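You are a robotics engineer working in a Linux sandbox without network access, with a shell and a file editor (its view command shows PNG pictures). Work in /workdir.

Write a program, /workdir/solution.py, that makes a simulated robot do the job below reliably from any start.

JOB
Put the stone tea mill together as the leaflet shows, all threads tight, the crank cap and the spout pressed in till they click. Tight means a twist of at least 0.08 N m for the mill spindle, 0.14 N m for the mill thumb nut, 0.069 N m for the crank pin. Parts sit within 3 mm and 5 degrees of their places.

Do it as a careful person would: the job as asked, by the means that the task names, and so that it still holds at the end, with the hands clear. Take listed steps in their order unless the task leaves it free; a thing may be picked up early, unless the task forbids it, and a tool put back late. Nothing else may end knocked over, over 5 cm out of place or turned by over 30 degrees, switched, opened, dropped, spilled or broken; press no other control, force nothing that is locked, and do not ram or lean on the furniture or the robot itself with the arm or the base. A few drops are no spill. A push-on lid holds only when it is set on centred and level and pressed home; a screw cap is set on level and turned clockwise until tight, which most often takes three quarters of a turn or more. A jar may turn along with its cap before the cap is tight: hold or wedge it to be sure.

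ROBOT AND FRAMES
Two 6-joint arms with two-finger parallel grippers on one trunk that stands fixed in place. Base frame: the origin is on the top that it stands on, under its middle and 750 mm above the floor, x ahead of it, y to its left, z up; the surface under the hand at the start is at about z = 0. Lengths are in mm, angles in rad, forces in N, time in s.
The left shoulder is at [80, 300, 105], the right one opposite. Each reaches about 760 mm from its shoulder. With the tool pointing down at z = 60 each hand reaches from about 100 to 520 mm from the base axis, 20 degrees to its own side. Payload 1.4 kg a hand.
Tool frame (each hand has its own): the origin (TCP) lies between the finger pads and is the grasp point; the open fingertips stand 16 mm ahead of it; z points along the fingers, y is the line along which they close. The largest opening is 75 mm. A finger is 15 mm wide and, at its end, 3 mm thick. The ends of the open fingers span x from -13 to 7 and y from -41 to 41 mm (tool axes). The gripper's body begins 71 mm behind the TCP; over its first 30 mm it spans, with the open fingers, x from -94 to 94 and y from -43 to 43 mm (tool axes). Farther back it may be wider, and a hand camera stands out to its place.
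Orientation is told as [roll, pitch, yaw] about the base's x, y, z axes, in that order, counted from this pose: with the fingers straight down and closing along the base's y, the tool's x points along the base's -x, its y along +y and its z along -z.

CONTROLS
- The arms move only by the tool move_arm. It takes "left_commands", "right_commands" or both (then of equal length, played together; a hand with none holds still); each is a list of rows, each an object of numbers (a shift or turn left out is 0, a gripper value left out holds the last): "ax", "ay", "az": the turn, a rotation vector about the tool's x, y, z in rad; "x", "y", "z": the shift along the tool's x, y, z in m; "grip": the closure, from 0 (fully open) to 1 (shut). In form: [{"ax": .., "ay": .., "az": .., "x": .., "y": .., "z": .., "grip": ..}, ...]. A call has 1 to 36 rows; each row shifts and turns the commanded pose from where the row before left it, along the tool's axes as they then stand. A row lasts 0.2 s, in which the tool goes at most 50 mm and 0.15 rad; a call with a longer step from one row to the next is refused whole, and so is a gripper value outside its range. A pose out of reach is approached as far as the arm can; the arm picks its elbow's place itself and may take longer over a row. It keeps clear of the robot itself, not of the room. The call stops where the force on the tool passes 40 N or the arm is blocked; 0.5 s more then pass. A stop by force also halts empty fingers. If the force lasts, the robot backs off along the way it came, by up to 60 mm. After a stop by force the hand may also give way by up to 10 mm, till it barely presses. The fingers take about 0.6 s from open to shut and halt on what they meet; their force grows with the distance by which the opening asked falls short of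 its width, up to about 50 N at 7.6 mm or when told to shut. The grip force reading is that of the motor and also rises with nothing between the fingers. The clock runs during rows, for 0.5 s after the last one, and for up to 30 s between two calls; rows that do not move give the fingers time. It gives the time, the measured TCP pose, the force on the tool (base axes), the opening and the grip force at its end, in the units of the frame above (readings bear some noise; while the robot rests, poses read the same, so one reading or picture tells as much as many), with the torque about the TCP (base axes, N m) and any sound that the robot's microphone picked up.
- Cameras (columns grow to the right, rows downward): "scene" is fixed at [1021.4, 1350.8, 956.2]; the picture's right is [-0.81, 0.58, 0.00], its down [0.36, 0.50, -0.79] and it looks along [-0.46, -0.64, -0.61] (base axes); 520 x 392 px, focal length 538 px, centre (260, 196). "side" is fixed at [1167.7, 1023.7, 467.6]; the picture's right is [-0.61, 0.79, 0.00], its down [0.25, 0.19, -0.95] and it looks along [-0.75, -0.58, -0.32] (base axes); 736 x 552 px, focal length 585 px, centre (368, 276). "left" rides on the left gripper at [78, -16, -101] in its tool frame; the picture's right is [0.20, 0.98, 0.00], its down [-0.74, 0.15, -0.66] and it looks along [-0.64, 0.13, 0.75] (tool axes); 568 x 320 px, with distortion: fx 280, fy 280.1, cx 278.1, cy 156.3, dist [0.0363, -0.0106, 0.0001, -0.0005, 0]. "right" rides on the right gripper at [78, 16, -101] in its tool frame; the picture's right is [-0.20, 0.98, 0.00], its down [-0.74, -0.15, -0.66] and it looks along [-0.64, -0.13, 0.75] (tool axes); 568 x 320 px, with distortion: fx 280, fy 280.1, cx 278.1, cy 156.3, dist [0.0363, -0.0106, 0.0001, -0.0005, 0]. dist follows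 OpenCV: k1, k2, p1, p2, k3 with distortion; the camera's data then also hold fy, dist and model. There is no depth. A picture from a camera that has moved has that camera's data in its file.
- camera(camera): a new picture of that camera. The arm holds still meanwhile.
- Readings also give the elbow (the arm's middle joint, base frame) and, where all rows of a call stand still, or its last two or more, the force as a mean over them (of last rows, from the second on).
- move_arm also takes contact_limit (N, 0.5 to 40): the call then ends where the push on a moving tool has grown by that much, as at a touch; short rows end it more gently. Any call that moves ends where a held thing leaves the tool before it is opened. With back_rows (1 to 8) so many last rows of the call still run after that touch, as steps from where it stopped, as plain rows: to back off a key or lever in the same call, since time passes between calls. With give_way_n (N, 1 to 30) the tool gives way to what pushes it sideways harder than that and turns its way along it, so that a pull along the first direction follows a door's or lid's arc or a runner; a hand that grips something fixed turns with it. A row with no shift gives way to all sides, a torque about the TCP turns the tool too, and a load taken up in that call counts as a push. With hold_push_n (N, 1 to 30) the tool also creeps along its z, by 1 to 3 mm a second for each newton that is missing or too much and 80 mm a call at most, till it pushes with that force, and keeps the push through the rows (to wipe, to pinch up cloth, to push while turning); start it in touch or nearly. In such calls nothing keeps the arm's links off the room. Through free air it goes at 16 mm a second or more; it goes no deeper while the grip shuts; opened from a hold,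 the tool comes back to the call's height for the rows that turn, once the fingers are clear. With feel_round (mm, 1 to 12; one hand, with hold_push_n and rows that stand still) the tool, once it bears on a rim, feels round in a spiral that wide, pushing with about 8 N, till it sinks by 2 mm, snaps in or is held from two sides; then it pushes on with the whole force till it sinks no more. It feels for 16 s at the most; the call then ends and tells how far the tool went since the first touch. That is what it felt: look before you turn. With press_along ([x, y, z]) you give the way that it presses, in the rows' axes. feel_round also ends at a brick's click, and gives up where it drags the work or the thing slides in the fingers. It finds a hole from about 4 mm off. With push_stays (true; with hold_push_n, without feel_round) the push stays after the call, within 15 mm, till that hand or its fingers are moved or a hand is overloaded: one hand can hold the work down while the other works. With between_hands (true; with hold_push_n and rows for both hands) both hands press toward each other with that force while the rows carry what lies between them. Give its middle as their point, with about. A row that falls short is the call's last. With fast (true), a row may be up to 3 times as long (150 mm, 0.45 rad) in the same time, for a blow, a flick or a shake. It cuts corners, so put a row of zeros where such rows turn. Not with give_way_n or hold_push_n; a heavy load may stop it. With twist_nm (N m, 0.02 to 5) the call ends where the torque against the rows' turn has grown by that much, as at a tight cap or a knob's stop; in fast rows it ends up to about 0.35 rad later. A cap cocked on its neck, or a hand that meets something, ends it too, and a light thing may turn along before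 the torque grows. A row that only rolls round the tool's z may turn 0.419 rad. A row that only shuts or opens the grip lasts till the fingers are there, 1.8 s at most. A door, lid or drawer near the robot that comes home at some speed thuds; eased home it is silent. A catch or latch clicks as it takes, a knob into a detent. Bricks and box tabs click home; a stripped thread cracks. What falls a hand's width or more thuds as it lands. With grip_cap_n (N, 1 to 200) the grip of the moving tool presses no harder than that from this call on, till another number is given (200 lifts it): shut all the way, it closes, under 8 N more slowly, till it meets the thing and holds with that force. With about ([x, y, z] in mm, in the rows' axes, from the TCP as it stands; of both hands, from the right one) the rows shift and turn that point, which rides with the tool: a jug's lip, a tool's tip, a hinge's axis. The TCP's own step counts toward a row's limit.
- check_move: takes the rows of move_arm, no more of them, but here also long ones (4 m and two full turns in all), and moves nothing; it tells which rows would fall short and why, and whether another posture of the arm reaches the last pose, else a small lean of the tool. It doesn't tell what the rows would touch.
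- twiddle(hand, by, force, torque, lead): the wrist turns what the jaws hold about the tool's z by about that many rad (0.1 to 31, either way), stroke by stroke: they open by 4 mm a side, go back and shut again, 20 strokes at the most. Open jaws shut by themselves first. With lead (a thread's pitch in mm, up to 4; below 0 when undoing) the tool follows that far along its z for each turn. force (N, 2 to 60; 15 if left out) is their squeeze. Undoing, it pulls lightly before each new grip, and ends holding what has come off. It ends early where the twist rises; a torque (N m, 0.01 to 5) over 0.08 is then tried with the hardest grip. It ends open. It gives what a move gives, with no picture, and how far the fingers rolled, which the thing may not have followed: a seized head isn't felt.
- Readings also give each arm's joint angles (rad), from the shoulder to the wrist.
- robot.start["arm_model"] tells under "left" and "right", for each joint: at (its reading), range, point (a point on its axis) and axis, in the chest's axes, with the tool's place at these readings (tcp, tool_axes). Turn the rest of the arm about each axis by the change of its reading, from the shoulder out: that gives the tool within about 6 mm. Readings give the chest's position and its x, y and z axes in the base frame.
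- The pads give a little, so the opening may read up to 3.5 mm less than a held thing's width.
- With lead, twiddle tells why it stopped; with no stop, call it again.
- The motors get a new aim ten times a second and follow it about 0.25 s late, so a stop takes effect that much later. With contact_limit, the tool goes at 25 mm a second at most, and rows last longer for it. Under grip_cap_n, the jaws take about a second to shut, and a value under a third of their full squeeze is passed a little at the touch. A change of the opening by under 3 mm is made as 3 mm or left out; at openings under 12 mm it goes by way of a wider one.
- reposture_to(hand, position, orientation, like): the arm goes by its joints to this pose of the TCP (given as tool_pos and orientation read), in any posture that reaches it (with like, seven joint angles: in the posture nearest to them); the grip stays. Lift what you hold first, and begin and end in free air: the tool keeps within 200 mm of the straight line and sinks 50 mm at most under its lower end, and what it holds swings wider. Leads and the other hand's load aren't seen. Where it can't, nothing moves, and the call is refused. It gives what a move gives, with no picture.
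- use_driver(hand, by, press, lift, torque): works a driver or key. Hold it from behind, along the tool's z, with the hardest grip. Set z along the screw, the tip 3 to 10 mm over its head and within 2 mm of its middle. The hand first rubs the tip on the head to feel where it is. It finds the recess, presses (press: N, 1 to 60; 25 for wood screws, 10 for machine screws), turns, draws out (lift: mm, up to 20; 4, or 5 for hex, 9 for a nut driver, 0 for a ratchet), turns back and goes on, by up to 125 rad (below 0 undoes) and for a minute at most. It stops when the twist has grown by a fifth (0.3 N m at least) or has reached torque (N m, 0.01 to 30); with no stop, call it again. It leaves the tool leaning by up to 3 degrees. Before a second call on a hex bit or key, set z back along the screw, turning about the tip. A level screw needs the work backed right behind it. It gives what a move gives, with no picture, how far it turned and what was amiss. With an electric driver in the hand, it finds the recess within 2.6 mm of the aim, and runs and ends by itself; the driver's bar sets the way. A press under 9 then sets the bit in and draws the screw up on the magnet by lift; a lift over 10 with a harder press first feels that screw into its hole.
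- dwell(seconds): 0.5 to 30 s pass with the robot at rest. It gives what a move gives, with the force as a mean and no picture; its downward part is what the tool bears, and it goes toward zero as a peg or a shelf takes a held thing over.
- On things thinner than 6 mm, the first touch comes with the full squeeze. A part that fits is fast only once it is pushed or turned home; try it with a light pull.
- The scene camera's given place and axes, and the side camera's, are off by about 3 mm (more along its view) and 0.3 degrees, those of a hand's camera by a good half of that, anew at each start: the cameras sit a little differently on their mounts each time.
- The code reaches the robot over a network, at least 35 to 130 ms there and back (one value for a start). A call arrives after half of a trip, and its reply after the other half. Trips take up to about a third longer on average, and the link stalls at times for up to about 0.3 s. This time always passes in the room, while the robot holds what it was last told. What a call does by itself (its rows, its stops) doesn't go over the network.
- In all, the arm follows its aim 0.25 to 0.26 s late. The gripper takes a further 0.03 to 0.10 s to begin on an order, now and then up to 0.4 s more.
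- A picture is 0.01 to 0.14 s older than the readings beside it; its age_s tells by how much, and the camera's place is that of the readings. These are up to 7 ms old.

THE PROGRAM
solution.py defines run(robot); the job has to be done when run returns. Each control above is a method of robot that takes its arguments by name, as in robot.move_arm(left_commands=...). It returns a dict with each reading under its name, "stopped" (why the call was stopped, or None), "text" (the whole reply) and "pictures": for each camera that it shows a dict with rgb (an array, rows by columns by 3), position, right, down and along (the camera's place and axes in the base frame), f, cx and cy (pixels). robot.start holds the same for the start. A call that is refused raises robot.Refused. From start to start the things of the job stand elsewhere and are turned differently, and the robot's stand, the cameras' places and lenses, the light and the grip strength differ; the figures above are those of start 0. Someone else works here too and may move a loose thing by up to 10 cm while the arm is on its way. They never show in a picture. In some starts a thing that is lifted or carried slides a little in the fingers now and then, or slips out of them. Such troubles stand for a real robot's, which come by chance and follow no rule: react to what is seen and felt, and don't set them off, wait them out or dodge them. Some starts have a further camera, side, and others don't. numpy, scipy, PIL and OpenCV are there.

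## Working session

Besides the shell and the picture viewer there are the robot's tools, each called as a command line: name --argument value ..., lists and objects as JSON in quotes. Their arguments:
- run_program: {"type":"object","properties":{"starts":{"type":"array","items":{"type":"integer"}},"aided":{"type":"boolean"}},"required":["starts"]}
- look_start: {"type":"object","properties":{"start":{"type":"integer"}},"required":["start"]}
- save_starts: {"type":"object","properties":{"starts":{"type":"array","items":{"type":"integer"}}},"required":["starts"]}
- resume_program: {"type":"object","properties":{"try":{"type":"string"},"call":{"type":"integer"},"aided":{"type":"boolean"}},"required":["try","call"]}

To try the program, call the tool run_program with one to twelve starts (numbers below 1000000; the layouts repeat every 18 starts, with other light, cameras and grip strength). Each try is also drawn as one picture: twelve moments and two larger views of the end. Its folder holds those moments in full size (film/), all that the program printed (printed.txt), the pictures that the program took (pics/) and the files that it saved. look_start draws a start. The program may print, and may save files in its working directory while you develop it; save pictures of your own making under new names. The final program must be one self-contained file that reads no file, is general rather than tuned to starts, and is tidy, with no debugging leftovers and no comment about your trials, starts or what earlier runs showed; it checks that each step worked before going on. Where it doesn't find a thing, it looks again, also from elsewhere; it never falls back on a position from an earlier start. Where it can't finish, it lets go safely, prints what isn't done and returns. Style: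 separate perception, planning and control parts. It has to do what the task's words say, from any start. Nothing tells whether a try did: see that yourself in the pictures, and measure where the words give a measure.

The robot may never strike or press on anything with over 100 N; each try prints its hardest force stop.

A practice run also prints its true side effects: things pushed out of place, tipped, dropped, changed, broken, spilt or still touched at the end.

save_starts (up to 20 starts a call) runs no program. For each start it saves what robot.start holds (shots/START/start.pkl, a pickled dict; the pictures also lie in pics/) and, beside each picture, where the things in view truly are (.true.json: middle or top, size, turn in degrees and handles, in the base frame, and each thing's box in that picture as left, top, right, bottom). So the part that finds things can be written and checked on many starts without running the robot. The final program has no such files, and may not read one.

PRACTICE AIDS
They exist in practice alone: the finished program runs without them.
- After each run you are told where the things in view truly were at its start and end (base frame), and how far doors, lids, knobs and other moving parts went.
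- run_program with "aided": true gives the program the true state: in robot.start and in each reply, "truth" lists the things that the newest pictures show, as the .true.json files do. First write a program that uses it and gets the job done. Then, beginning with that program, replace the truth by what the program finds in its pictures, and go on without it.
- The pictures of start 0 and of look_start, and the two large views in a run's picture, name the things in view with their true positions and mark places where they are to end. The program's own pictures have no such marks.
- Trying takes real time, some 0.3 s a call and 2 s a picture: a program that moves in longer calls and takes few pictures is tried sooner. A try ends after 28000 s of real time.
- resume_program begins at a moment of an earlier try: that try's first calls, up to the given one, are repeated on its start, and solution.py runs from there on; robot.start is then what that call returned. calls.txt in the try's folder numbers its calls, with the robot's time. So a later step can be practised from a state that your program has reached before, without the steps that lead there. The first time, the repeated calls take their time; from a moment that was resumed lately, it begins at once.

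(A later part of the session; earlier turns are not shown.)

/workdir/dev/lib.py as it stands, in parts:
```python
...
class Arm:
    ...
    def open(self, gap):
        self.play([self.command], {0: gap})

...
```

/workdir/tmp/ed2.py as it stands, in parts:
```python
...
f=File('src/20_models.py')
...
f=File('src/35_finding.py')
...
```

run_program --starts '[120,121,122,123,124,125,126,127,128,129]'

```text
start 120: the program ran to its end; ended at 1269 s after 821 calls; force stops 0; side effects: none; picture: runs/034_start120/film.png
truly, at the start (base frame, mm): mill base middle [316.0, -195.0, 55.0], turned -89.0 degrees; brass sleeve middle [312.0, -4.0, 30.0], turned -85.0 degrees; runner stone middle [190.0, -455.0, 23.0], turned 104.0 degrees; crank grip middle [244.0, -9.0, 32.0], turned -85.0 degrees; copper hopper middle [477.0, -362.0, 25.0], turned -96.0 degrees; hopper lid middle [456.0, -455.0, 17.0], turned -118.0 degrees; powder bowl middle [202.0, 197.0, 17.0], turned -107.0 degrees; powder sieve middle [282.0, 155.0, 9.0], turned -90.0 degrees; mill spindle middle [307.0, 64.0, 40.0], turned -85.0 degrees; mill thumb nut middle [171.0, 53.0, 18.0], turned -85.0 degrees; crank pin middle [239.0, 58.0, 43.0], turned -85.0 degrees; crank cap middle [177.0, -15.0, 18.0], turned -85.0 degrees; bamboo spout middle [168.0, -165.0, 9.0], turned -121.0 degrees; paper cup middle [203.0, 353.0, 73.0], turned -78.0 degrees; leaflet middle [693.0, -190.0, 133.0], turned -90.0 degrees; peg board middle [242.0, 24.0, 10.0], turned -85.0 degrees
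truly, at the end (base frame, mm): mill base middle [315.0, -195.0, 55.0], turned -89.0 degrees; brass sleeve middle [315.0, -155.0, 120.0], turned -104.0 degrees; runner stone middle [315.0, -132.0, 123.0], turned -91.0 degrees; crank grip middle [316.0, -75.0, 160.0], turned -80.0 degrees; copper hopper middle [315.0, -154.0, 157.0], turned -50.0 degrees; hopper lid middle [316.0, -153.0, 192.0], turned -71.0 degrees; powder bowl middle [318.0, -279.0, 29.0], turned -104.0 degrees; powder sieve middle [318.0, -279.0, 48.0], turned -89.0 degrees; mill spindle middle [315.0, -155.0, 130.0], turned -104.0 degrees; mill thumb nut middle [315.0, -155.0, 156.0], turned -86.0 degrees; crank pin middle [316.0, -74.0, 159.0], turned -104.0 degrees; crank cap middle [316.0, -74.0, 191.0], turned -94.0 degrees; bamboo spout middle [316.0, -236.0, 73.0], turned -89.0 degrees; paper cup middle [203.0, 353.0, 73.0], turned -78.0 degrees
The mill is put together.

start 121: the program ran to its end; ended at 1312 s after 855 calls; force stops 1, the hardest at 40 N; side effects: none; picture: runs/034_start121/film.png
truly, at the start (base frame, mm): mill base middle [256.0, -143.0, 55.0], turned -89.0 degrees; brass sleeve middle [266.0, 38.0, 30.0], turned -87.0 degrees; runner stone middle [182.0, -379.0, 23.0], turned 102.0 degrees; crank grip middle [198.0, 35.0, 32.0], turned -87.0 degrees; copper hopper middle [363.0, -328.0, 25.0], turned -111.0 degrees; hopper lid middle [375.0, -459.0, 17.0], turned -120.0 degrees; powder bowl middle [20.0, 139.0, 17.0], turned -61.0 degrees; powder sieve middle [188.0, 217.0, 9.0], turned -81.0 degrees; mill spindle middle [262.0, 106.0, 40.0], turned -87.0 degrees; mill thumb nut middle [126.0, 99.0, 18.0], turned -87.0 degrees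; crank pin middle [194.0, 103.0, 43.0], turned -87.0 degrees; crank cap middle [130.0, 31.0, 18.0], turned -87.0 degrees; bamboo spout middle [101.0, -177.0, 9.0], turned -80.0 degrees; leaflet middle [622.0, -192.0, 133.0], turned -90.0 degrees; paper cup middle [153.0, 403.0, 73.0], turned -78.0 degrees; peg board middle [196.0, 69.0, 10.0], turned -87.0 degrees
truly, at the end (base frame, mm): mill base middle [328.0, -145.0, 55.0], turned -91.0 degrees; brass sleeve middle [329.0, -105.0, 120.0], turned -91.0 degrees; runner stone middle [330.0, -82.0, 123.0], turned -92.0 degrees; crank grip middle [331.0, -25.0, 160.0], turned -104.0 degrees; copper hopper middle [329.0, -104.0, 157.0], turned -66.0 degrees; hopper lid middle [328.0, -104.0, 192.0], turned -46.0 degrees; powder bowl middle [328.0, -229.0, 29.0], turned -123.0 degrees; powder sieve middle [329.0, -230.0, 48.0], turned -97.0 degrees; mill spindle middle [329.0, -105.0, 130.0], turned -106.0 degrees; mill thumb nut middle [329.0, -105.0, 156.0], turned -120.0 degrees; crank pin middle [332.0, -25.0, 159.0], turned -122.0 degrees; crank cap middle [332.0, -25.0, 191.0], turned -120.0 degrees; bamboo spout middle [328.0, -187.0, 73.0], turned -91.0 degrees; paper cup middle [153.0, 403.0, 73.0], turned -78.0 degrees; paper cup middle [162.0, 642.0, 73.0], turned -80.0 degrees; leaflet middle [622.0, -192.0, 133.0], turned -90.0 degrees
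The mill is put together.

start 122: the program ran to its end; ended at 1312 s after 854 calls; force stops 0; side effects: none; picture: runs/034_start122/film.png
truly, at the start (base frame, mm): mill base middle [292.0, 508.0, 55.0], turned 86.0 degrees; brass sleeve middle [282.0, 299.0, 30.0], turned 86.0 degrees; runner stone middle [388.0, 747.0, 23.0], turned -107.0 degrees; crank grip middle [350.0, 295.0, 32.0], turned 86.0 degrees; copper hopper middle [215.0, 690.0, 25.0], turned 90.0 degrees; hopper lid middle [204.0, 770.0, 17.0], turned 95.0 degrees; powder bowl middle [516.0, 180.0, 17.0], turned 112.0 degrees; powder sieve middle [362.0, 140.0, 9.0], turned 104.0 degrees; mill spindle middle [278.0, 231.0, 40.0], turned 86.0 degrees; mill thumb nut middle [413.0, 223.0, 18.0], turned 86.0 degrees; crank pin middle [345.0, 227.0, 43.0], turned 86.0 degrees; crank cap middle [418.0, 290.0, 18.0], turned 86.0 degrees; bamboo spout middle [470.0, 516.0, 9.0], turned 117.0 degrees; paper cup middle [388.0, -292.0, 73.0], turned 100.0 degrees; peg board middle [348.0, 261.0, 10.0], turned 86.0 degrees; paper cup middle [397.0, -53.0, 73.0], turned 102.0 degrees
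truly, at the end (base frame, mm): mill base middle [222.0, 495.0, 55.0], turned 120.0 degrees; brass sleeve middle [242.0, 461.0, 120.0], turned 134.0 degrees; runner stone middle [253.0, 441.0, 123.0], turned 118.0 degrees; crank grip middle [280.0, 390.0, 160.0], turned 147.0 degrees; copper hopper middle [243.0, 461.0, 157.0], turned 104.0 degrees; hopper lid middle [244.0, 461.0, 192.0], turned 93.0 degrees; powder bowl middle [180.0, 567.0, 29.0], turned -83.0 degrees; powder sieve middle [181.0, 567.0, 48.0], turned -76.0 degrees; mill spindle middle [242.0, 460.0, 130.0], turned 151.0 degrees; mill thumb nut middle [242.0, 460.0, 156.0], turned -180.0 degrees; crank pin middle [280.0, 390.0, 159.0], turned 160.0 degrees; crank cap middle [280.0, 390.0, 191.0], turned 163.0 degrees; bamboo spout middle [201.0, 530.0, 73.0], turned 121.0 degrees; paper cup middle [388.0, -292.0, 73.0], turned 100.0 degrees; peg board middle [345.0, 261.0, 10.0], turned 86.0 degrees; paper cup middle [397.0, -53.0, 73.0], turned 102.0 degrees
The mill is put together.

start 123: the program ran to its end; ended at 1336 s after 864 calls; force stops 0; side effects: none; picture: runs/034_start123/film.png
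truly, at the start (base frame, mm): mill base middle [308.0, -125.0, 55.0], turned -94.0 degrees; brass sleeve middle [330.0, 61.0, 30.0], turned -90.0 degrees; runner stone middle [199.0, -406.0, 23.0], turned 96.0 degrees; crank grip middle [262.0, 61.0, 32.0], turned -90.0 degrees; copper hopper middle [425.0, -307.0, 25.0], turned -89.0 degrees; hopper lid middle [444.0, -403.0, 17.0], turned -67.0 degrees; powder bowl middle [92.0, 136.0, 17.0], turned -99.0 degrees; powder sieve middle [157.0, 225.0, 9.0], turned -114.0 degrees; mill spindle middle [330.0, 129.0, 40.0], turned -90.0 degrees; mill thumb nut middle [194.0, 129.0, 18.0], turned -90.0 degrees; crank pin middle [262.0, 129.0, 43.0], turned -90.0 degrees; crank cap middle [194.0, 61.0, 18.0], turned -90.0 degrees; bamboo spout middle [160.0, -207.0, 9.0], turned -62.0 degrees; paper cup middle [203.0, 403.0, 73.0], turned -78.0 degrees; peg board middle [262.0, 95.0, 10.0], turned -90.0 degrees; leaflet middle [619.0, -142.0, 133.0], turned -89.0 degrees
truly, at the end (base frame, mm): mill base middle [375.0, -115.0, 55.0], turned -90.0 degrees; brass sleeve middle [376.0, -74.0, 120.0], turned -90.0 degrees; runner stone middle [376.0, -52.0, 123.0], turned -91.0 degrees; crank grip middle [378.0, 6.0, 160.0], turned -98.0 degrees; copper hopper middle [375.0, -74.0, 157.0], turned -59.0 degrees; hopper lid middle [375.0, -74.0, 192.0], turned -22.0 degrees; powder bowl middle [376.0, -198.0, 29.0], turned -129.0 degrees; powder sieve middle [377.0, -199.0, 48.0], turned 141.0 degrees; mill spindle middle [375.0, -75.0, 130.0], turned -121.0 degrees; mill thumb nut middle [375.0, -75.0, 156.0], turned -136.0 degrees; crank pin middle [378.0, 6.0, 159.0], turned -102.0 degrees; crank cap middle [378.0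, 6.0, 191.0], turned -115.0 degrees; bamboo spout middle [375.0, -156.0, 73.0], turned -89.0 degrees; paper cup middle [203.0, 403.0, 73.0], turned -78.0 degrees; paper cup middle [212.0, 642.0, 73.0], turned -80.0 degrees; peg board middle [261.0, 94.0, 10.0], turned -90.0 degrees
The mill is put together.

start 124: the program ran to its end; ended at 1134 s after 758 calls; force stops 1, the hardest at 40 N; side effects: none; picture: runs/034_start124/film.png
truly, at the start (base frame, mm): mill base middle [302.0, -102.0, 55.0], turned -88.0 degrees; brass sleeve middle [311.0, 91.0, 30.0], turned -92.0 degrees; runner stone middle [212.0, -350.0, 23.0], turned 115.0 degrees; crank grip middle [243.0, 94.0, 32.0], turned -92.0 degrees; copper hopper middle [459.0, -272.0, 25.0], turned -109.0 degrees; hopper lid middle [440.0, -404.0, 17.0], turned -99.0 degrees; powder bowl middle [179.0, 241.0, 17.0], turned -92.0 degrees; powder sieve middle [274.0, 302.0, 9.0], turned -72.0 degrees; mill spindle middle [313.0, 159.0, 40.0], turned -92.0 degrees; mill thumb nut middle [177.0, 164.0, 18.0], turned -92.0 degrees; crank pin middle [245.0, 162.0, 43.0], turned -92.0 degrees; crank cap middle [175.0, 96.0, 18.0], turned -92.0 degrees; bamboo spout middle [136.0, -53.0, 9.0], turned -112.0 degrees; peg board middle [244.0, 128.0, 10.0], turned -92.0 degrees; paper cup middle [203.0, 453.0, 73.0], turned -78.0 degrees; leaflet middle [697.0, -141.0, 133.0], turned -92.0 degrees
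truly, at the end (base frame, mm): mill base middle [302.0, -102.0, 55.0], turned -88.0 degrees; runner stone middle [301.0, -39.0, 123.0], turned -89.0 degrees; crank grip middle [300.0, 19.0, 160.0], turned -83.0 degrees; copper hopper middle [301.0, -61.0, 157.0], turned -61.0 degrees; hopper lid middle [300.0, -61.0, 192.0], turned -36.0 degrees; powder bowl middle [306.0, -185.0, 29.0], turned -150.0 degrees; powder sieve middle [306.0, -185.0, 48.0], turned -85.0 degrees; mill spindle middle [301.0, -62.0, 130.0], turned -103.0 degrees; mill thumb nut middle [301.0, -62.0, 156.0], turned -118.0 degrees; crank pin middle [300.0, 18.0, 159.0], turned -117.0 degrees; crank cap middle [300.0, 18.0, 191.0], turned -114.0 degrees; bamboo spout middle [304.0, -144.0, 73.0], turned -88.0 degrees; paper cup middle [203.0, 453.0, 73.0], turned -78.0 degrees; paper cup middle [212.0, 692.0, 73.0], turned -80.0 degrees; peg board middle [242.0, 127.0, 10.0], turned -93.0 degrees
The mill is put together.

start 125: the program ran to its end; ended at 1315 s after 860 calls; force stops 0; side effects: none; picture: runs/034_start125/film.png
truly, at the start (base frame, mm): mill base middle [298.0, -104.0, 55.0], turned -90.0 degrees; brass sleeve middle [317.0, 68.0, 30.0], turned -90.0 degrees; runner stone middle [192.0, -333.0, 23.0], turned 86.0 degrees; crank grip middle [249.0, 68.0, 32.0], turned -90.0 degrees; copper hopper middle [459.0, -250.0, 25.0], turned -66.0 degrees; hopper lid middle [428.0, -359.0, 17.0], turned -109.0 degrees; powder bowl middle [167.0, 231.0, 17.0], turned -82.0 degrees; powder sieve middle [280.0, 230.0, 9.0], turned -75.0 degrees; mill spindle middle [317.0, 136.0, 40.0], turned -90.0 degrees; mill thumb nut middle [181.0, 136.0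, 18.0], turned -90.0 degrees; crank pin middle [249.0, 136.0, 43.0], turned -90.0 degrees; crank cap middle [181.0, 68.0, 18.0], turned -90.0 degrees; bamboo spout middle [103.0, -50.0, 9.0], turned -54.0 degrees; paper cup middle [203.0, 453.0, 73.0], turned -78.0 degrees; peg board middle [249.0, 102.0, 10.0], turned -90.0 degrees; leaflet middle [696.0, -140.0, 133.0], turned -90.0 degrees
truly, at the end (base frame, mm): mill base middle [298.0, -104.0, 55.0], turned -90.0 degrees; runner stone middle [299.0, -42.0, 123.0], turned -91.0 degrees; crank grip middle [299.0, 16.0, 160.0], turned -40.0 degrees; copper hopper middle [298.0, -63.0, 157.0], turned -20.0 degrees; hopper lid middle [298.0, -63.0, 192.0], turned -52.0 degrees; powder bowl middle [300.0, -188.0, 29.0], turned -126.0 degrees; powder sieve middle [300.0, -188.0, 48.0], turned -74.0 degrees; mill spindle middle [298.0, -64.0, 130.0], turned -105.0 degrees; mill thumb nut middle [298.0, -64.0, 156.0], turned -120.0 degrees; crank pin middle [300.0, 16.0, 159.0], turned -103.0 degrees; crank cap middle [300.0, 16.0, 191.0], turned -117.0 degrees; bamboo spout middle [299.0, -146.0, 73.0], turned -90.0 degrees; paper cup middle [203.0, 453.0, 73.0], turned -78.0 degrees; paper cup middle [212.0, 692.0, 73.0], turned -80.0 degrees; peg board middle [248.0, 102.0, 10.0], turned -90.0 degrees
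The mill is put together.

start 126: the program ran to its end; ended at 1234 s after 812 calls; force stops 0; side effects: none; picture: runs/034_start126/film.png
truly, at the start (base frame, mm): mill base middle [278.0, 500.0, 55.0], turned 89.0 degrees; brass sleeve middle [271.0, 318.0, 30.0], turned 93.0 degrees; runner stone middle [468.0, 688.0, 23.0], turned -112.0 degrees; crank grip middle [339.0, 321.0, 32.0], turned 93.0 degrees; copper hopper middle [117.0, 558.0, 25.0], turned 119.0 degrees; hopper lid middle [203.0, 826.0, 17.0], turned 74.0 degrees; powder bowl middle [517.0, 156.0, 17.0], turned 88.0 degrees; powder sieve middle [415.0, 155.0, 9.0], turned 69.0 degrees; mill spindle middle [275.0, 250.0, 40.0], turned 93.0 degrees; mill thumb nut middle [410.0, 256.0, 18.0], turned 93.0 degrees; crank pin middle [343.0, 253.0, 43.0], turned 93.0 degrees; crank cap middle [407.0, 324.0, 18.0], turned 93.0 degrees; bamboo spout middle [462.0, 421.0, 9.0], turned 103.0 degrees; paper cup middle [388.0, -292.0, 73.0], turned 101.0 degrees; peg board middle [341.0, 287.0, 10.0], turned 93.0 degrees; paper cup middle [397.0, -53.0, 73.0], turned 102.0 degrees
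truly, at the end (base frame, mm): mill base middle [243.0, 501.0, 55.0], turned 106.0 degrees; brass sleeve middle [255.0, 463.0, 120.0], turned 105.0 degrees; runner stone middle [261.0, 440.0, 123.0], turned 107.0 degrees; crank grip middle [279.0, 386.0, 160.0], turned 47.0 degrees; copper hopper middle [255.0, 462.0, 157.0], turned 104.0 degrees; hopper lid middle [256.0, 462.0, 192.0], turned 44.0 degrees; powder bowl middle [220.0, 580.0, 29.0], turned -122.0 degrees; powder sieve middle [220.0, 581.0, 48.0], turned -123.0 degrees; mill spindle middle [255.0, 462.0, 130.0], turned 136.0 degrees; mill thumb nut middle [255.0, 462.0, 156.0], turned 151.0 degrees; crank pin middle [279.0, 386.0, 159.0], turned 137.0 degrees; crank cap middle [279.0, 386.0, 191.0], turned 111.0 degrees; bamboo spout middle [232.0, 541.0, 73.0], turned 106.0 degrees; paper cup middle [388.0, -292.0, 73.0], turned 101.0 degrees; peg board middle [339.0, 288.0, 10.0], turned 92.0 degrees; paper cup middle [397.0, -53.0, 73.0], turned 102.0 degrees
The mill is put together.

start 127: the program ran to its end; ended at 1200 s after 814 calls; force stops 0; side effects: none; picture: runs/034_start127/film.png
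truly, at the start (base frame, mm): mill base middle [315.0, -73.0, 55.0], turned -93.0 degrees; brass sleeve middle [320.0, 112.0, 30.0], turned -89.0 degrees; runner stone middle [229.0, -313.0, 23.0], turned 96.0 degrees; crank grip middle [252.0, 111.0, 32.0], turned -89.0 degrees; copper hopper middle [506.0, -213.0, 25.0], turned -112.0 degrees; hopper lid middle [441.0, -339.0, 17.0], turned -107.0 degrees; powder bowl middle [75.0, 122.0, 17.0], turned -107.0 degrees; powder sieve middle [169.0, 262.0, 9.0], turned -106.0 degrees; mill spindle middle [319.0, 180.0, 40.0], turned -89.0 degrees; mill thumb nut middle [183.0, 177.0, 18.0], turned -89.0 degrees; crank pin middle [251.0, 179.0, 43.0], turned -89.0 degrees; crank cap middle [184.0, 109.0, 18.0], turned -89.0 degrees; bamboo spout middle [178.0, -129.0, 9.0], turned -115.0 degrees; peg board middle [251.0, 145.0, 10.0], turned -89.0 degrees; paper cup middle [203.0, 453.0, 73.0], turned -78.0 degrees; leaflet middle [665.0, -126.0, 133.0], turned -89.0 degrees
truly, at the end (base frame, mm): mill base middle [315.0, -73.0, 55.0], turned -93.0 degrees; brass sleeve middle [317.0, -33.0, 120.0], turned -93.0 degrees; runner stone middle [319.0, -10.0, 123.0], turned -94.0 degrees; crank grip middle [324.0, 47.0, 160.0], turned -102.0 degrees; copper hopper middle [317.0, -32.0, 157.0], turned -85.0 degrees; hopper lid middle [316.0, -32.0, 192.0], turned -65.0 degrees; powder bowl middle [312.0, -157.0, 29.0], turned -138.0 degrees; powder sieve middle [312.0, -157.0, 48.0], turned -175.0 degrees; mill spindle middle [318.0, -33.0, 130.0], turned -111.0 degrees; mill thumb nut middle [318.0, -33.0, 156.0], turned -123.0 degrees; crank pin middle [324.0, 48.0, 159.0], turned -109.0 degrees; crank cap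 middle [324.0, 48.0, 191.0], turned -104.0 degrees; bamboo spout middle [313.0, -114.0, 73.0], turned -93.0 degrees; paper cup middle [203.0, 453.0, 73.0], turned -78.0 degrees; peg board middle [250.0, 144.0, 10.0], turned -89.0 degrees
The mill is put together.

start 128: the program ran to its end; ended at 1203 s after 706 calls; force stops 0; side effects: none; picture: runs/034_start128/film.png
truly, at the start (base frame, mm): mill base middle [257.0, -131.0, 55.0], turned -89.0 degrees; brass sleeve middle [262.0, 50.0, 30.0], turned -93.0 degrees; runner stone middle [170.0, -370.0, 23.0], turned 89.0 degrees; crank grip middle [194.0, 54.0, 32.0], turned -93.0 degrees; copper hopper middle [357.0, -342.0, 25.0], turned -74.0 degrees; hopper lid middle [352.0, -463.0, 17.0], turned -58.0 degrees; powder bowl middle [21.0, 138.0, 17.0], turned -127.0 degrees; powder sieve middle [182.0, 249.0, 9.0], turned -115.0 degrees; mill spindle middle [266.0, 118.0, 40.0], turned -93.0 degrees; mill thumb nut middle [130.0, 125.0, 18.0], turned -93.0 degrees; crank pin middle [198.0, 122.0, 43.0], turned -93.0 degrees; crank cap middle [127.0, 57.0, 18.0], turned -93.0 degrees; bamboo spout middle [58.0, -122.0, 9.0], turned -112.0 degrees; paper cup middle [153.0, 403.0, 73.0], turned -78.0 degrees; leaflet middle [578.0, -85.0, 133.0], turned -90.0 degrees; peg board middle [196.0, 88.0, 10.0], turned -93.0 degrees
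truly, at the end (base frame, mm): mill base middle [257.0, -131.0, 55.0], turned -89.0 degrees; brass sleeve middle [256.0, -91.0, 120.0], turned -104.0 degrees; runner stone middle [257.0, -68.0, 123.0], turned -90.0 degrees; crank grip middle [257.0, -11.0, 160.0], turned -106.0 degrees; copper hopper middle [257.0, -91.0, 157.0], turned -13.0 degrees; hopper lid middle [257.0, -91.0, 192.0], turned 18.0 degrees; powder bowl middle [-40.0, 210.0, 17.0], turned -125.0 degrees; powder sieve middle [182.0, 249.0, 9.0], turned -115.0 degrees; mill spindle middle [257.0, -91.0, 130.0], turned -119.0 degrees; mill thumb nut middle [257.0, -91.0, 156.0], turned -134.0 degrees; crank pin middle [257.0, -11.0, 159.0], turned -104.0 degrees; crank cap middle [257.0, -11.0, 191.0], turned -106.0 degrees; bamboo spout middle [58.0, -122.0, 9.0], turned -112.0 degrees; paper cup middle [153.0, 403.0, 73.0], turned -78.0 degrees; paper cup middle [162.0, 642.0, 73.0], turned -80.0 degrees
Stopped at the powder bowl: no arm can bring the powder bowl to its place.
Not fitted: powder bowl, powder sieve, bamboo spout.

start 129: the program ran to its end; ended at 1140 s after 728 calls; force stops 0; side effects: none; picture: runs/034_start129/film.png
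truly, at the start (base frame, mm): mill base middle [279.0, 495.0, 55.0], turned 89.0 degrees; brass sleeve middle [275.0, 304.0, 30.0], turned 92.0 degrees; runner stone middle [425.0, 747.0, 23.0], turned -117.0 degrees; crank grip middle [343.0, 306.0, 32.0], turned 92.0 degrees; copper hopper middle [131.0, 655.0, 25.0], turned 101.0 degrees; hopper lid middle [167.0, 811.0, 17.0], turned 109.0 degrees; powder bowl middle [471.0, 155.0, 17.0], turned 85.0 degrees; powder sieve middle [318.0, 122.0, 9.0], turned 120.0 degrees; mill spindle middle [277.0, 236.0, 40.0], turned 92.0 degrees; mill thumb nut middle [413.0, 239.0, 18.0], turned 92.0 degrees; crank pin middle [345.0, 238.0, 43.0], turned 92.0 degrees; crank cap middle [411.0, 307.0, 18.0], turned 92.0 degrees; bamboo spout middle [430.0, 470.0, 9.0], turned 69.0 degrees; paper cup middle [392.0, -292.0, 73.0], turned 85.0 degrees; peg board middle [344.0, 272.0, 10.0], turned 92.0 degrees; paper cup middle [397.0, -53.0, 73.0], turned 102.0 degrees
truly, at the end (base frame, mm): mill base middle [257.0, 498.0, 55.0], turned 100.0 degrees; brass sleeve middle [265.0, 459.0, 120.0], turned 103.0 degrees; runner stone middle [269.0, 436.0, 123.0], turned 102.0 degrees; crank grip middle [281.0, 380.0, 160.0], turned 87.0 degrees; copper hopper middle [265.0, 459.0, 157.0], turned 84.0 degrees; hopper lid middle [265.0, 458.0, 192.0], turned 73.0 degrees; powder bowl middle [242.0, 580.0, 29.0], turned -129.0 degrees; powder sieve middle [242.0, 581.0, 48.0], turned -80.0 degrees; mill spindle middle [264.0, 458.0, 130.0], turned 145.0 degrees; mill thumb nut middle [264.0, 458.0, 156.0], turned 145.0 degrees; crank pin middle [281.0, 380.0, 159.0], turned 126.0 degrees; crank cap middle [281.0, 380.0, 191.0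], turned 116.0 degrees; bamboo spout middle [250.0, 539.0, 73.0], turned 99.0 degrees; paper cup middle [392.0, -292.0, 73.0], turned 85.0 degrees; peg board middle [342.0, 272.0, 10.0], turned 91.0 degrees; paper cup middle [397.0, -53.0, 73.0], turned 102.0 degrees
The mill is put together.
```

```bash
cd /workdir; cmp solution.py tmp/solution_034.py && echo "solution.py is the tried file"; ls runs/034_start128 runs/034_start128/film; ls runs/034_start128/pics | grep png | wc -l; head -5 runs/034_start128/calls.txt | cut -c1-200; for s in 120 121 122 123 124 125 126 127 128 129; do echo -n "$s: "; grep -ci "left the tool" runs/034_start$s/calls.txt; done
```

```text
solution.py is the tried file
runs/034_start128:
calls.txt
film
film.png
pics
printed.txt
solution.py

runs/034_start128/film:
00_0s.png
01_47s.png
02_116s.png
03_174s.png
04_277s.png
05_406s.png
06_590s.png
07_696s.png
08_863s.png
09_951s.png
10_1046s.png
11_1203s.png
141
1 7.0 s move_arm
2 9.4 s move_arm
3 9.5 s camera
4 16.9 s check_move
5 23.5 s move_arm
120: 0
121: 0
122: 0
123: 0
124: 0
125: 0
126: 0
127: 0
128: 0
129: 0
```

View /workdir/runs/034_start128/film.png

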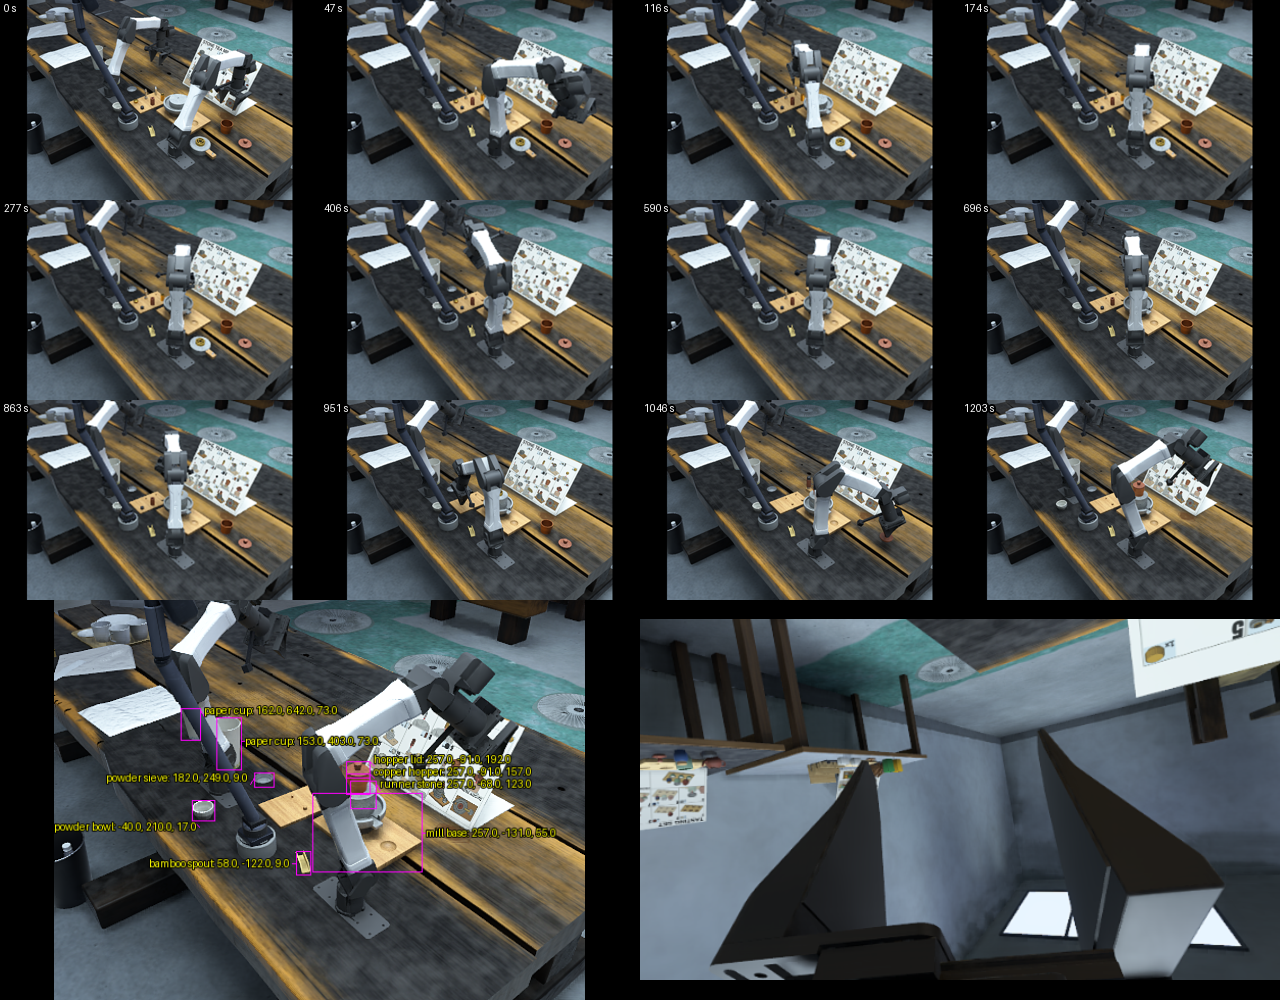

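```bash
cd /workdir; cat > tmp/z1.py <<'P'
import numpy as np, glob, os, re, cv2
E={120:dict(b=(315,-195,-89),sp=(315,-155),pin=(316,-74),ry=-91,bowl=(318,-279),spout=(316,-236,-89),hop=(315,-154),lid=(316,-153),sv=(318,-279)),
121:dict(b=(328,-145,-91),sp=(329,-105),pin=(332,-25),ry=-92,bowl=(328,-229),spout=(328,-187,-91),hop=(329,-104),lid=(328,-104),sv=(329,-230)),
122:dict(b=(222,495,120),sp=(242,460),pin=(280,390),ry=118,bowl=(180,567),spout=(201,530,121),hop=(243,461),lid=(244,461),sv=(181,567)),
123:dict(b=(375,-115,-90),sp=(375,-75),pin=(378,6),ry=-91,bowl=(376,-198),spout=(375,-156,-89),hop=(375,-74),lid=(375,-74),sv=(377,-199)),
124:dict(b=(302,-102,-88),sp=(301,-62),pin=(300,18),ry=-89,bowl=(306,-185),spout=(304,-144,-88),hop=(301,-61),lid=(300,-61),sv=(306,-185)),
125:dict(b=(298,-104,-90),sp=(298,-64),pin=(300,16),ry=-91,bowl=(300,-188),spout=(299,-146,-90),hop=(298,-63),lid=(298,-63),sv=(300,-188)),
126:dict(b=(243,501,106),sp=(255,462),pin=(279,386),ry=107,bowl=(220,580),spout=(232,541,106),hop=(255,462),lid=(256,462),sv=(220,581)),
127:dict(b=(315,-73,-93),sp=(318,-33),pin=(324,48),ry=-94,bowl=(312,-157),spout=(313,-114,-93),hop=(317,-32),lid=(316,-32),sv=(312,-157)),
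129:dict(b=(257,498,100),sp=(264,458),pin=(281,380),ry=102,bowl=(242,580),spout=(250,539,99),hop=(265,459),lid=(265,458),sv=(242,581))}
for k,e in E.items():
    a=np.radians(e['b'][2]); R=np.array([[np.cos(a),np.sin(a)],[-np.sin(a),np.cos(a)]]); f=lambda n:R@(np.array(e[n][:2],float)-e['sp'])
    print(k,' '.join('%s(%.1f,%.1f)'%(n,*f(n)) for n in('hop','lid','pin','bowl','sv','spout')),'crank %d spout %d deg'%(e['ry']-e['b'][2],e['spout'][2]-e['b'][2]))
for k in range(120,130):
    d=f'runs/034_start{k}'; C=[l.split() for l in open(d+'/calls.txt')]
    P=sorted((int(os.path.basename(f).split('_')[0]),os.path.basename(f)[:-4].split('_')[1]) for f in glob.glob(d+'/pics/*.png')); ns={n for n,_ in P}
    S=[n for n,c in P if c=='scene' and n]
    print(k,len(S),'scene pics; alone:',[(n,C[n-1][1]) for n in S if n-1 not in ns])
P
python3 tmp/z1.py; ls runs/034_start128/pics | grep png | sort -n | tail -32 | tr '\n' ' '
```

```text
120 hop(-1.0,0.0) lid(-2.0,1.0) pin(-81.0,2.4) bowl(124.0,0.8) sv(124.0,0.8) spout(81.0,-0.4) crank -2 spout 0 deg
121 hop(-1.0,-0.0) lid(-1.0,-1.0) pin(-80.0,1.6) bowl(124.0,1.2) sv(125.0,2.2) spout(82.0,0.4) crank -1 spout 0 deg
122 hop(0.4,-1.4) lid(-0.1,-2.2) pin(-79.6,2.1) bowl(123.7,0.2) sv(123.2,-0.7) spout(81.1,0.5) crank -2 spout 1 deg
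123 hop(-1.0,0.0) lid(-1.0,0.0) pin(-81.0,3.0) bowl(123.0,1.0) sv(124.0,2.0) spout(81.0,-0.0) crank -1 spout 1 deg
124 hop(-1.0,0.0) lid(-1.0,-1.0) pin(-80.0,1.8) bowl(123.1,0.7) sv(123.1,0.7) spout(82.1,0.1) crank -1 spout 0 deg
125 hop(-1.0,0.0) lid(-1.0,0.0) pin(-80.0,2.0) bowl(124.0,2.0) sv(124.0,2.0) spout(82.0,1.0) crank -1 spout 0 deg
126 hop(0.0,0.0) lid(-0.3,-1.0) pin(-79.7,-2.1) bowl(123.1,1.1) sv(124.0,0.8) spout(82.3,0.3) crank 1 spout 0 deg
127 hop(-0.9,-1.1) lid(-0.9,-2.0) pin(-81.2,1.8) bowl(124.1,0.5) sv(124.1,0.5) spout(81.2,-0.8) crank -1 spout 0 deg
129 hop(0.8,-1.2) lid(-0.2,-1.0) pin(-79.8,-3.2) bowl(124.0,0.5) sv(125.0,0.3) spout(82.2,-0.3) crank 2 spout -1 deg
120 25 scene pics; alone: [(4, '18.0'), (807, '1248.0')]
121 26 scene pics; alone: [(4, '18.5'), (100, '198.9'), (822, '1270.0')]
122 24 scene pics; alone: [(4, '19.8')]
123 26 scene pics; alone: [(4, '16.8'), (81, '157.7'), (747, '1202.2')]
124 24 scene pics; alone: [(4, '20.1')]
125 26 scene pics; alone: [(4, '19.3'), (775, '1210.2')]
126 24 scene pics; alone: [(4, '17.4')]
127 25 scene pics; alone: [(4, '16.3'), (802, '1182.2')]
128 18 scene pics; alone: [(4, '16.9')]
129 25 scene pics; alone: [(4, '16.5'), (717, '1122.0')]
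651_right.png 654_right.png 657_right.png 664_right.png 665_scene.png 668_right.png 669_scene.png 672_right.png 678_right.png 681_right.png 683_right.png 689_right.png 690_scene.png 693_right.png 694_scene.png 696_right.png 703_right.png 706_right.png 711_right.png 714_right.png 719_left.png 723_left.png 726_left.png 729_left.png 734_right.png 737_right.png 740_right.png 743_right.png 747_right.png 750_right.png 753_right.png 756_right.png 
```

```bash
cd /workdir; cat > tmp/z2.py <<'P'
import numpy as np, glob, os, cv2
def pics(k): return sorted((int(os.path.basename(f).split('_')[0]),f) for f in glob.glob(f'runs/034_start{k}/pics/*.png'))
rows=[]
for k,n in ((120,807),(121,822),(123,747),(125,775),(127,802),(129,717),(121,100),(123,81)):
    P=pics(k); i=min(range(len(P)),key=lambda j:abs(P[j][0]-n)); row=[]
    for m,f in P[i-3:i+4]:
        im=cv2.resize(cv2.imread(f),(256,160),interpolation=cv2.INTER_AREA); cv2.putText(im,f'{k} {os.path.basename(f)[:-4]}',(3,13),0,.45,(0,255,255),1); row.append(im)
    rows.append(np.hstack(row+[0*row[0]]*(7-len(row))))
cv2.imwrite('tmp/z2.png',np.vstack(rows))
P=pics(128); row=[]
for m,f in [p for p in P if 'scene' in p[1]][-1:]+[p for p in P if p[0]>=703][:11]:
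    im=cv2.resize(cv2.imread(f),(400,250),interpolation=cv2.INTER_AREA); cv2.putText(im,os.path.basename(f)[:-4],(3,13),0,.45,(0,255,255),1); row.append(im)
cv2.imwrite('tmp/z3.png',np.vstack([np.hstack(row[i:i+4]) for i in (0,4,8)]))
P
python3 tmp/z2.py
```

```text
(no output)
```

View /workdir/tmp/z2.png

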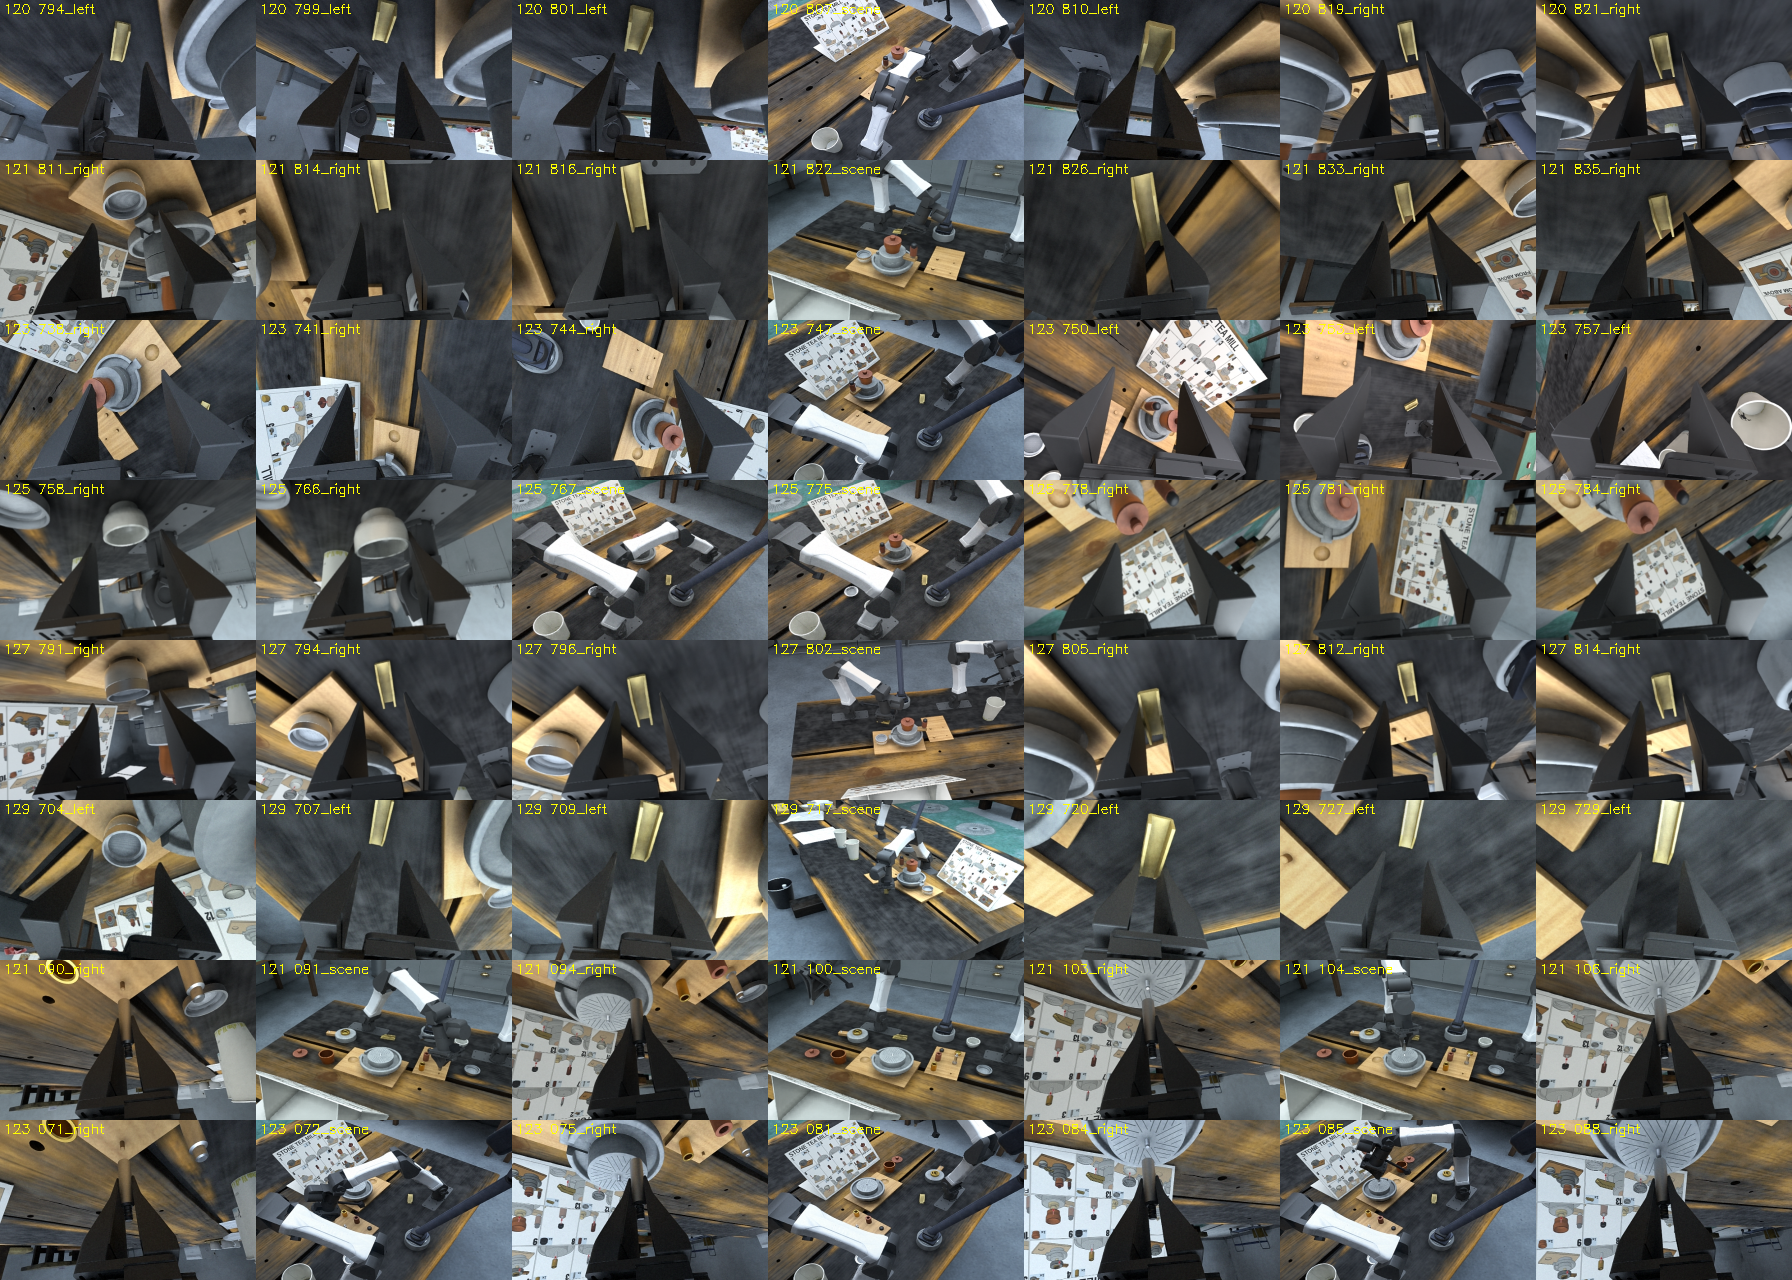

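View /workdir/tmp/z3.png

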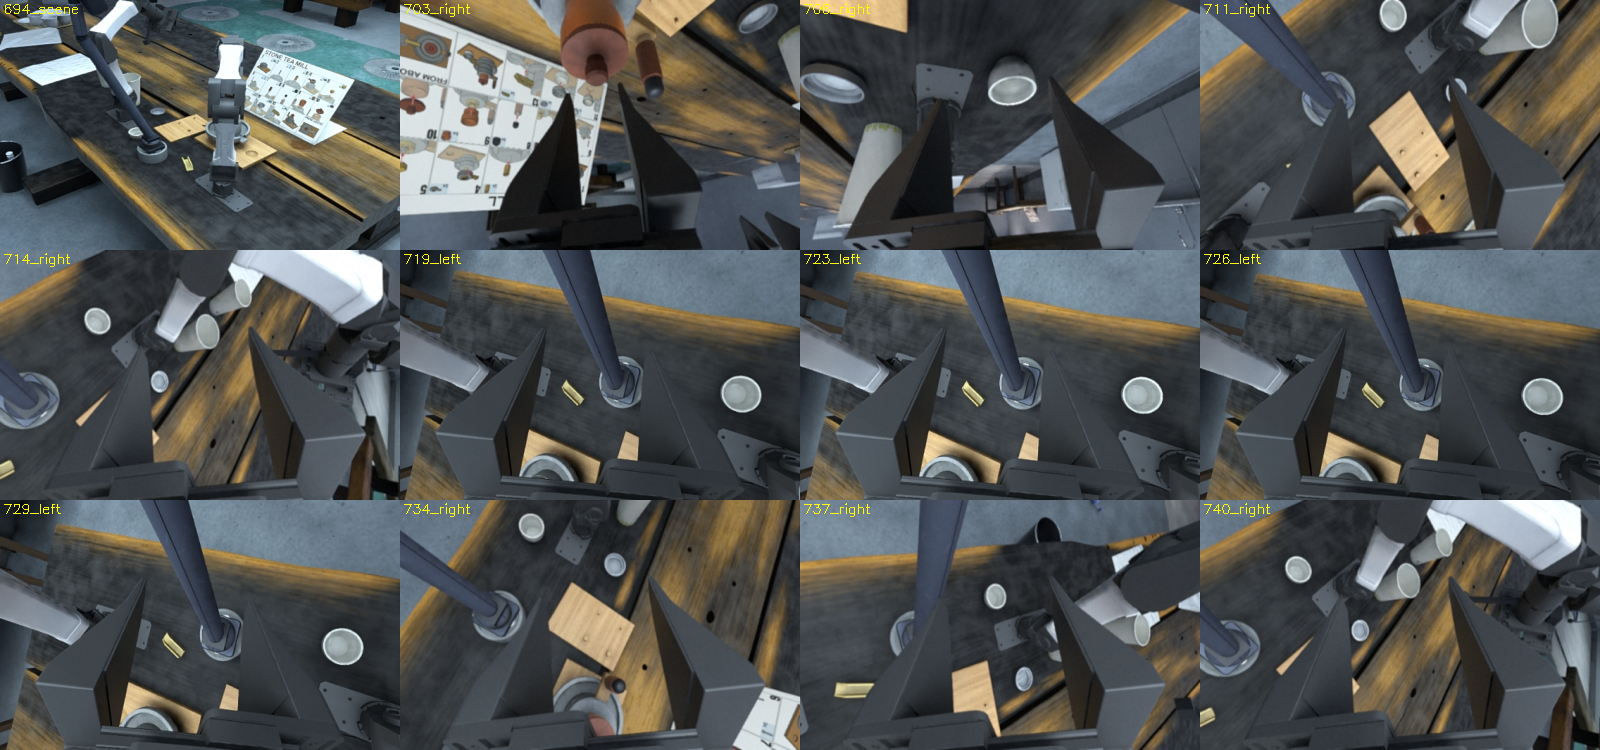

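```bash
cd /workdir; cmp solution.py tmp/solution_034.py && echo "solution.py is the tried file"; cat > tmp/z4.py <<'P'
import numpy as np, glob, os, cv2
def pics(k): return sorted((int(os.path.basename(f).split('_')[0]),f) for f in glob.glob(f'runs/034_start{k}/pics/*.png'))
ims=[]
for k,a in ((125,756),(123,712)):
    for m,f in [p for p in pics(k) if p[0]>=a][:24]:
        im=cv2.resize(cv2.imread(f),(230,144),interpolation=cv2.INTER_AREA); cv2.putText(im,f'{k} {os.path.basename(f)[:-4]}',(3,13),0,.45,(0,255,255),1); ims.append(im)
    while len(ims)%8: ims.append(0*ims[0])
cv2.imwrite('tmp/z4.png',np.vstack([np.hstack(ims[i:i+8]) for i in range(0,len(ims),8)]))
P
python3 tmp/z4.py
```

```text
solution.py is the tried file
```

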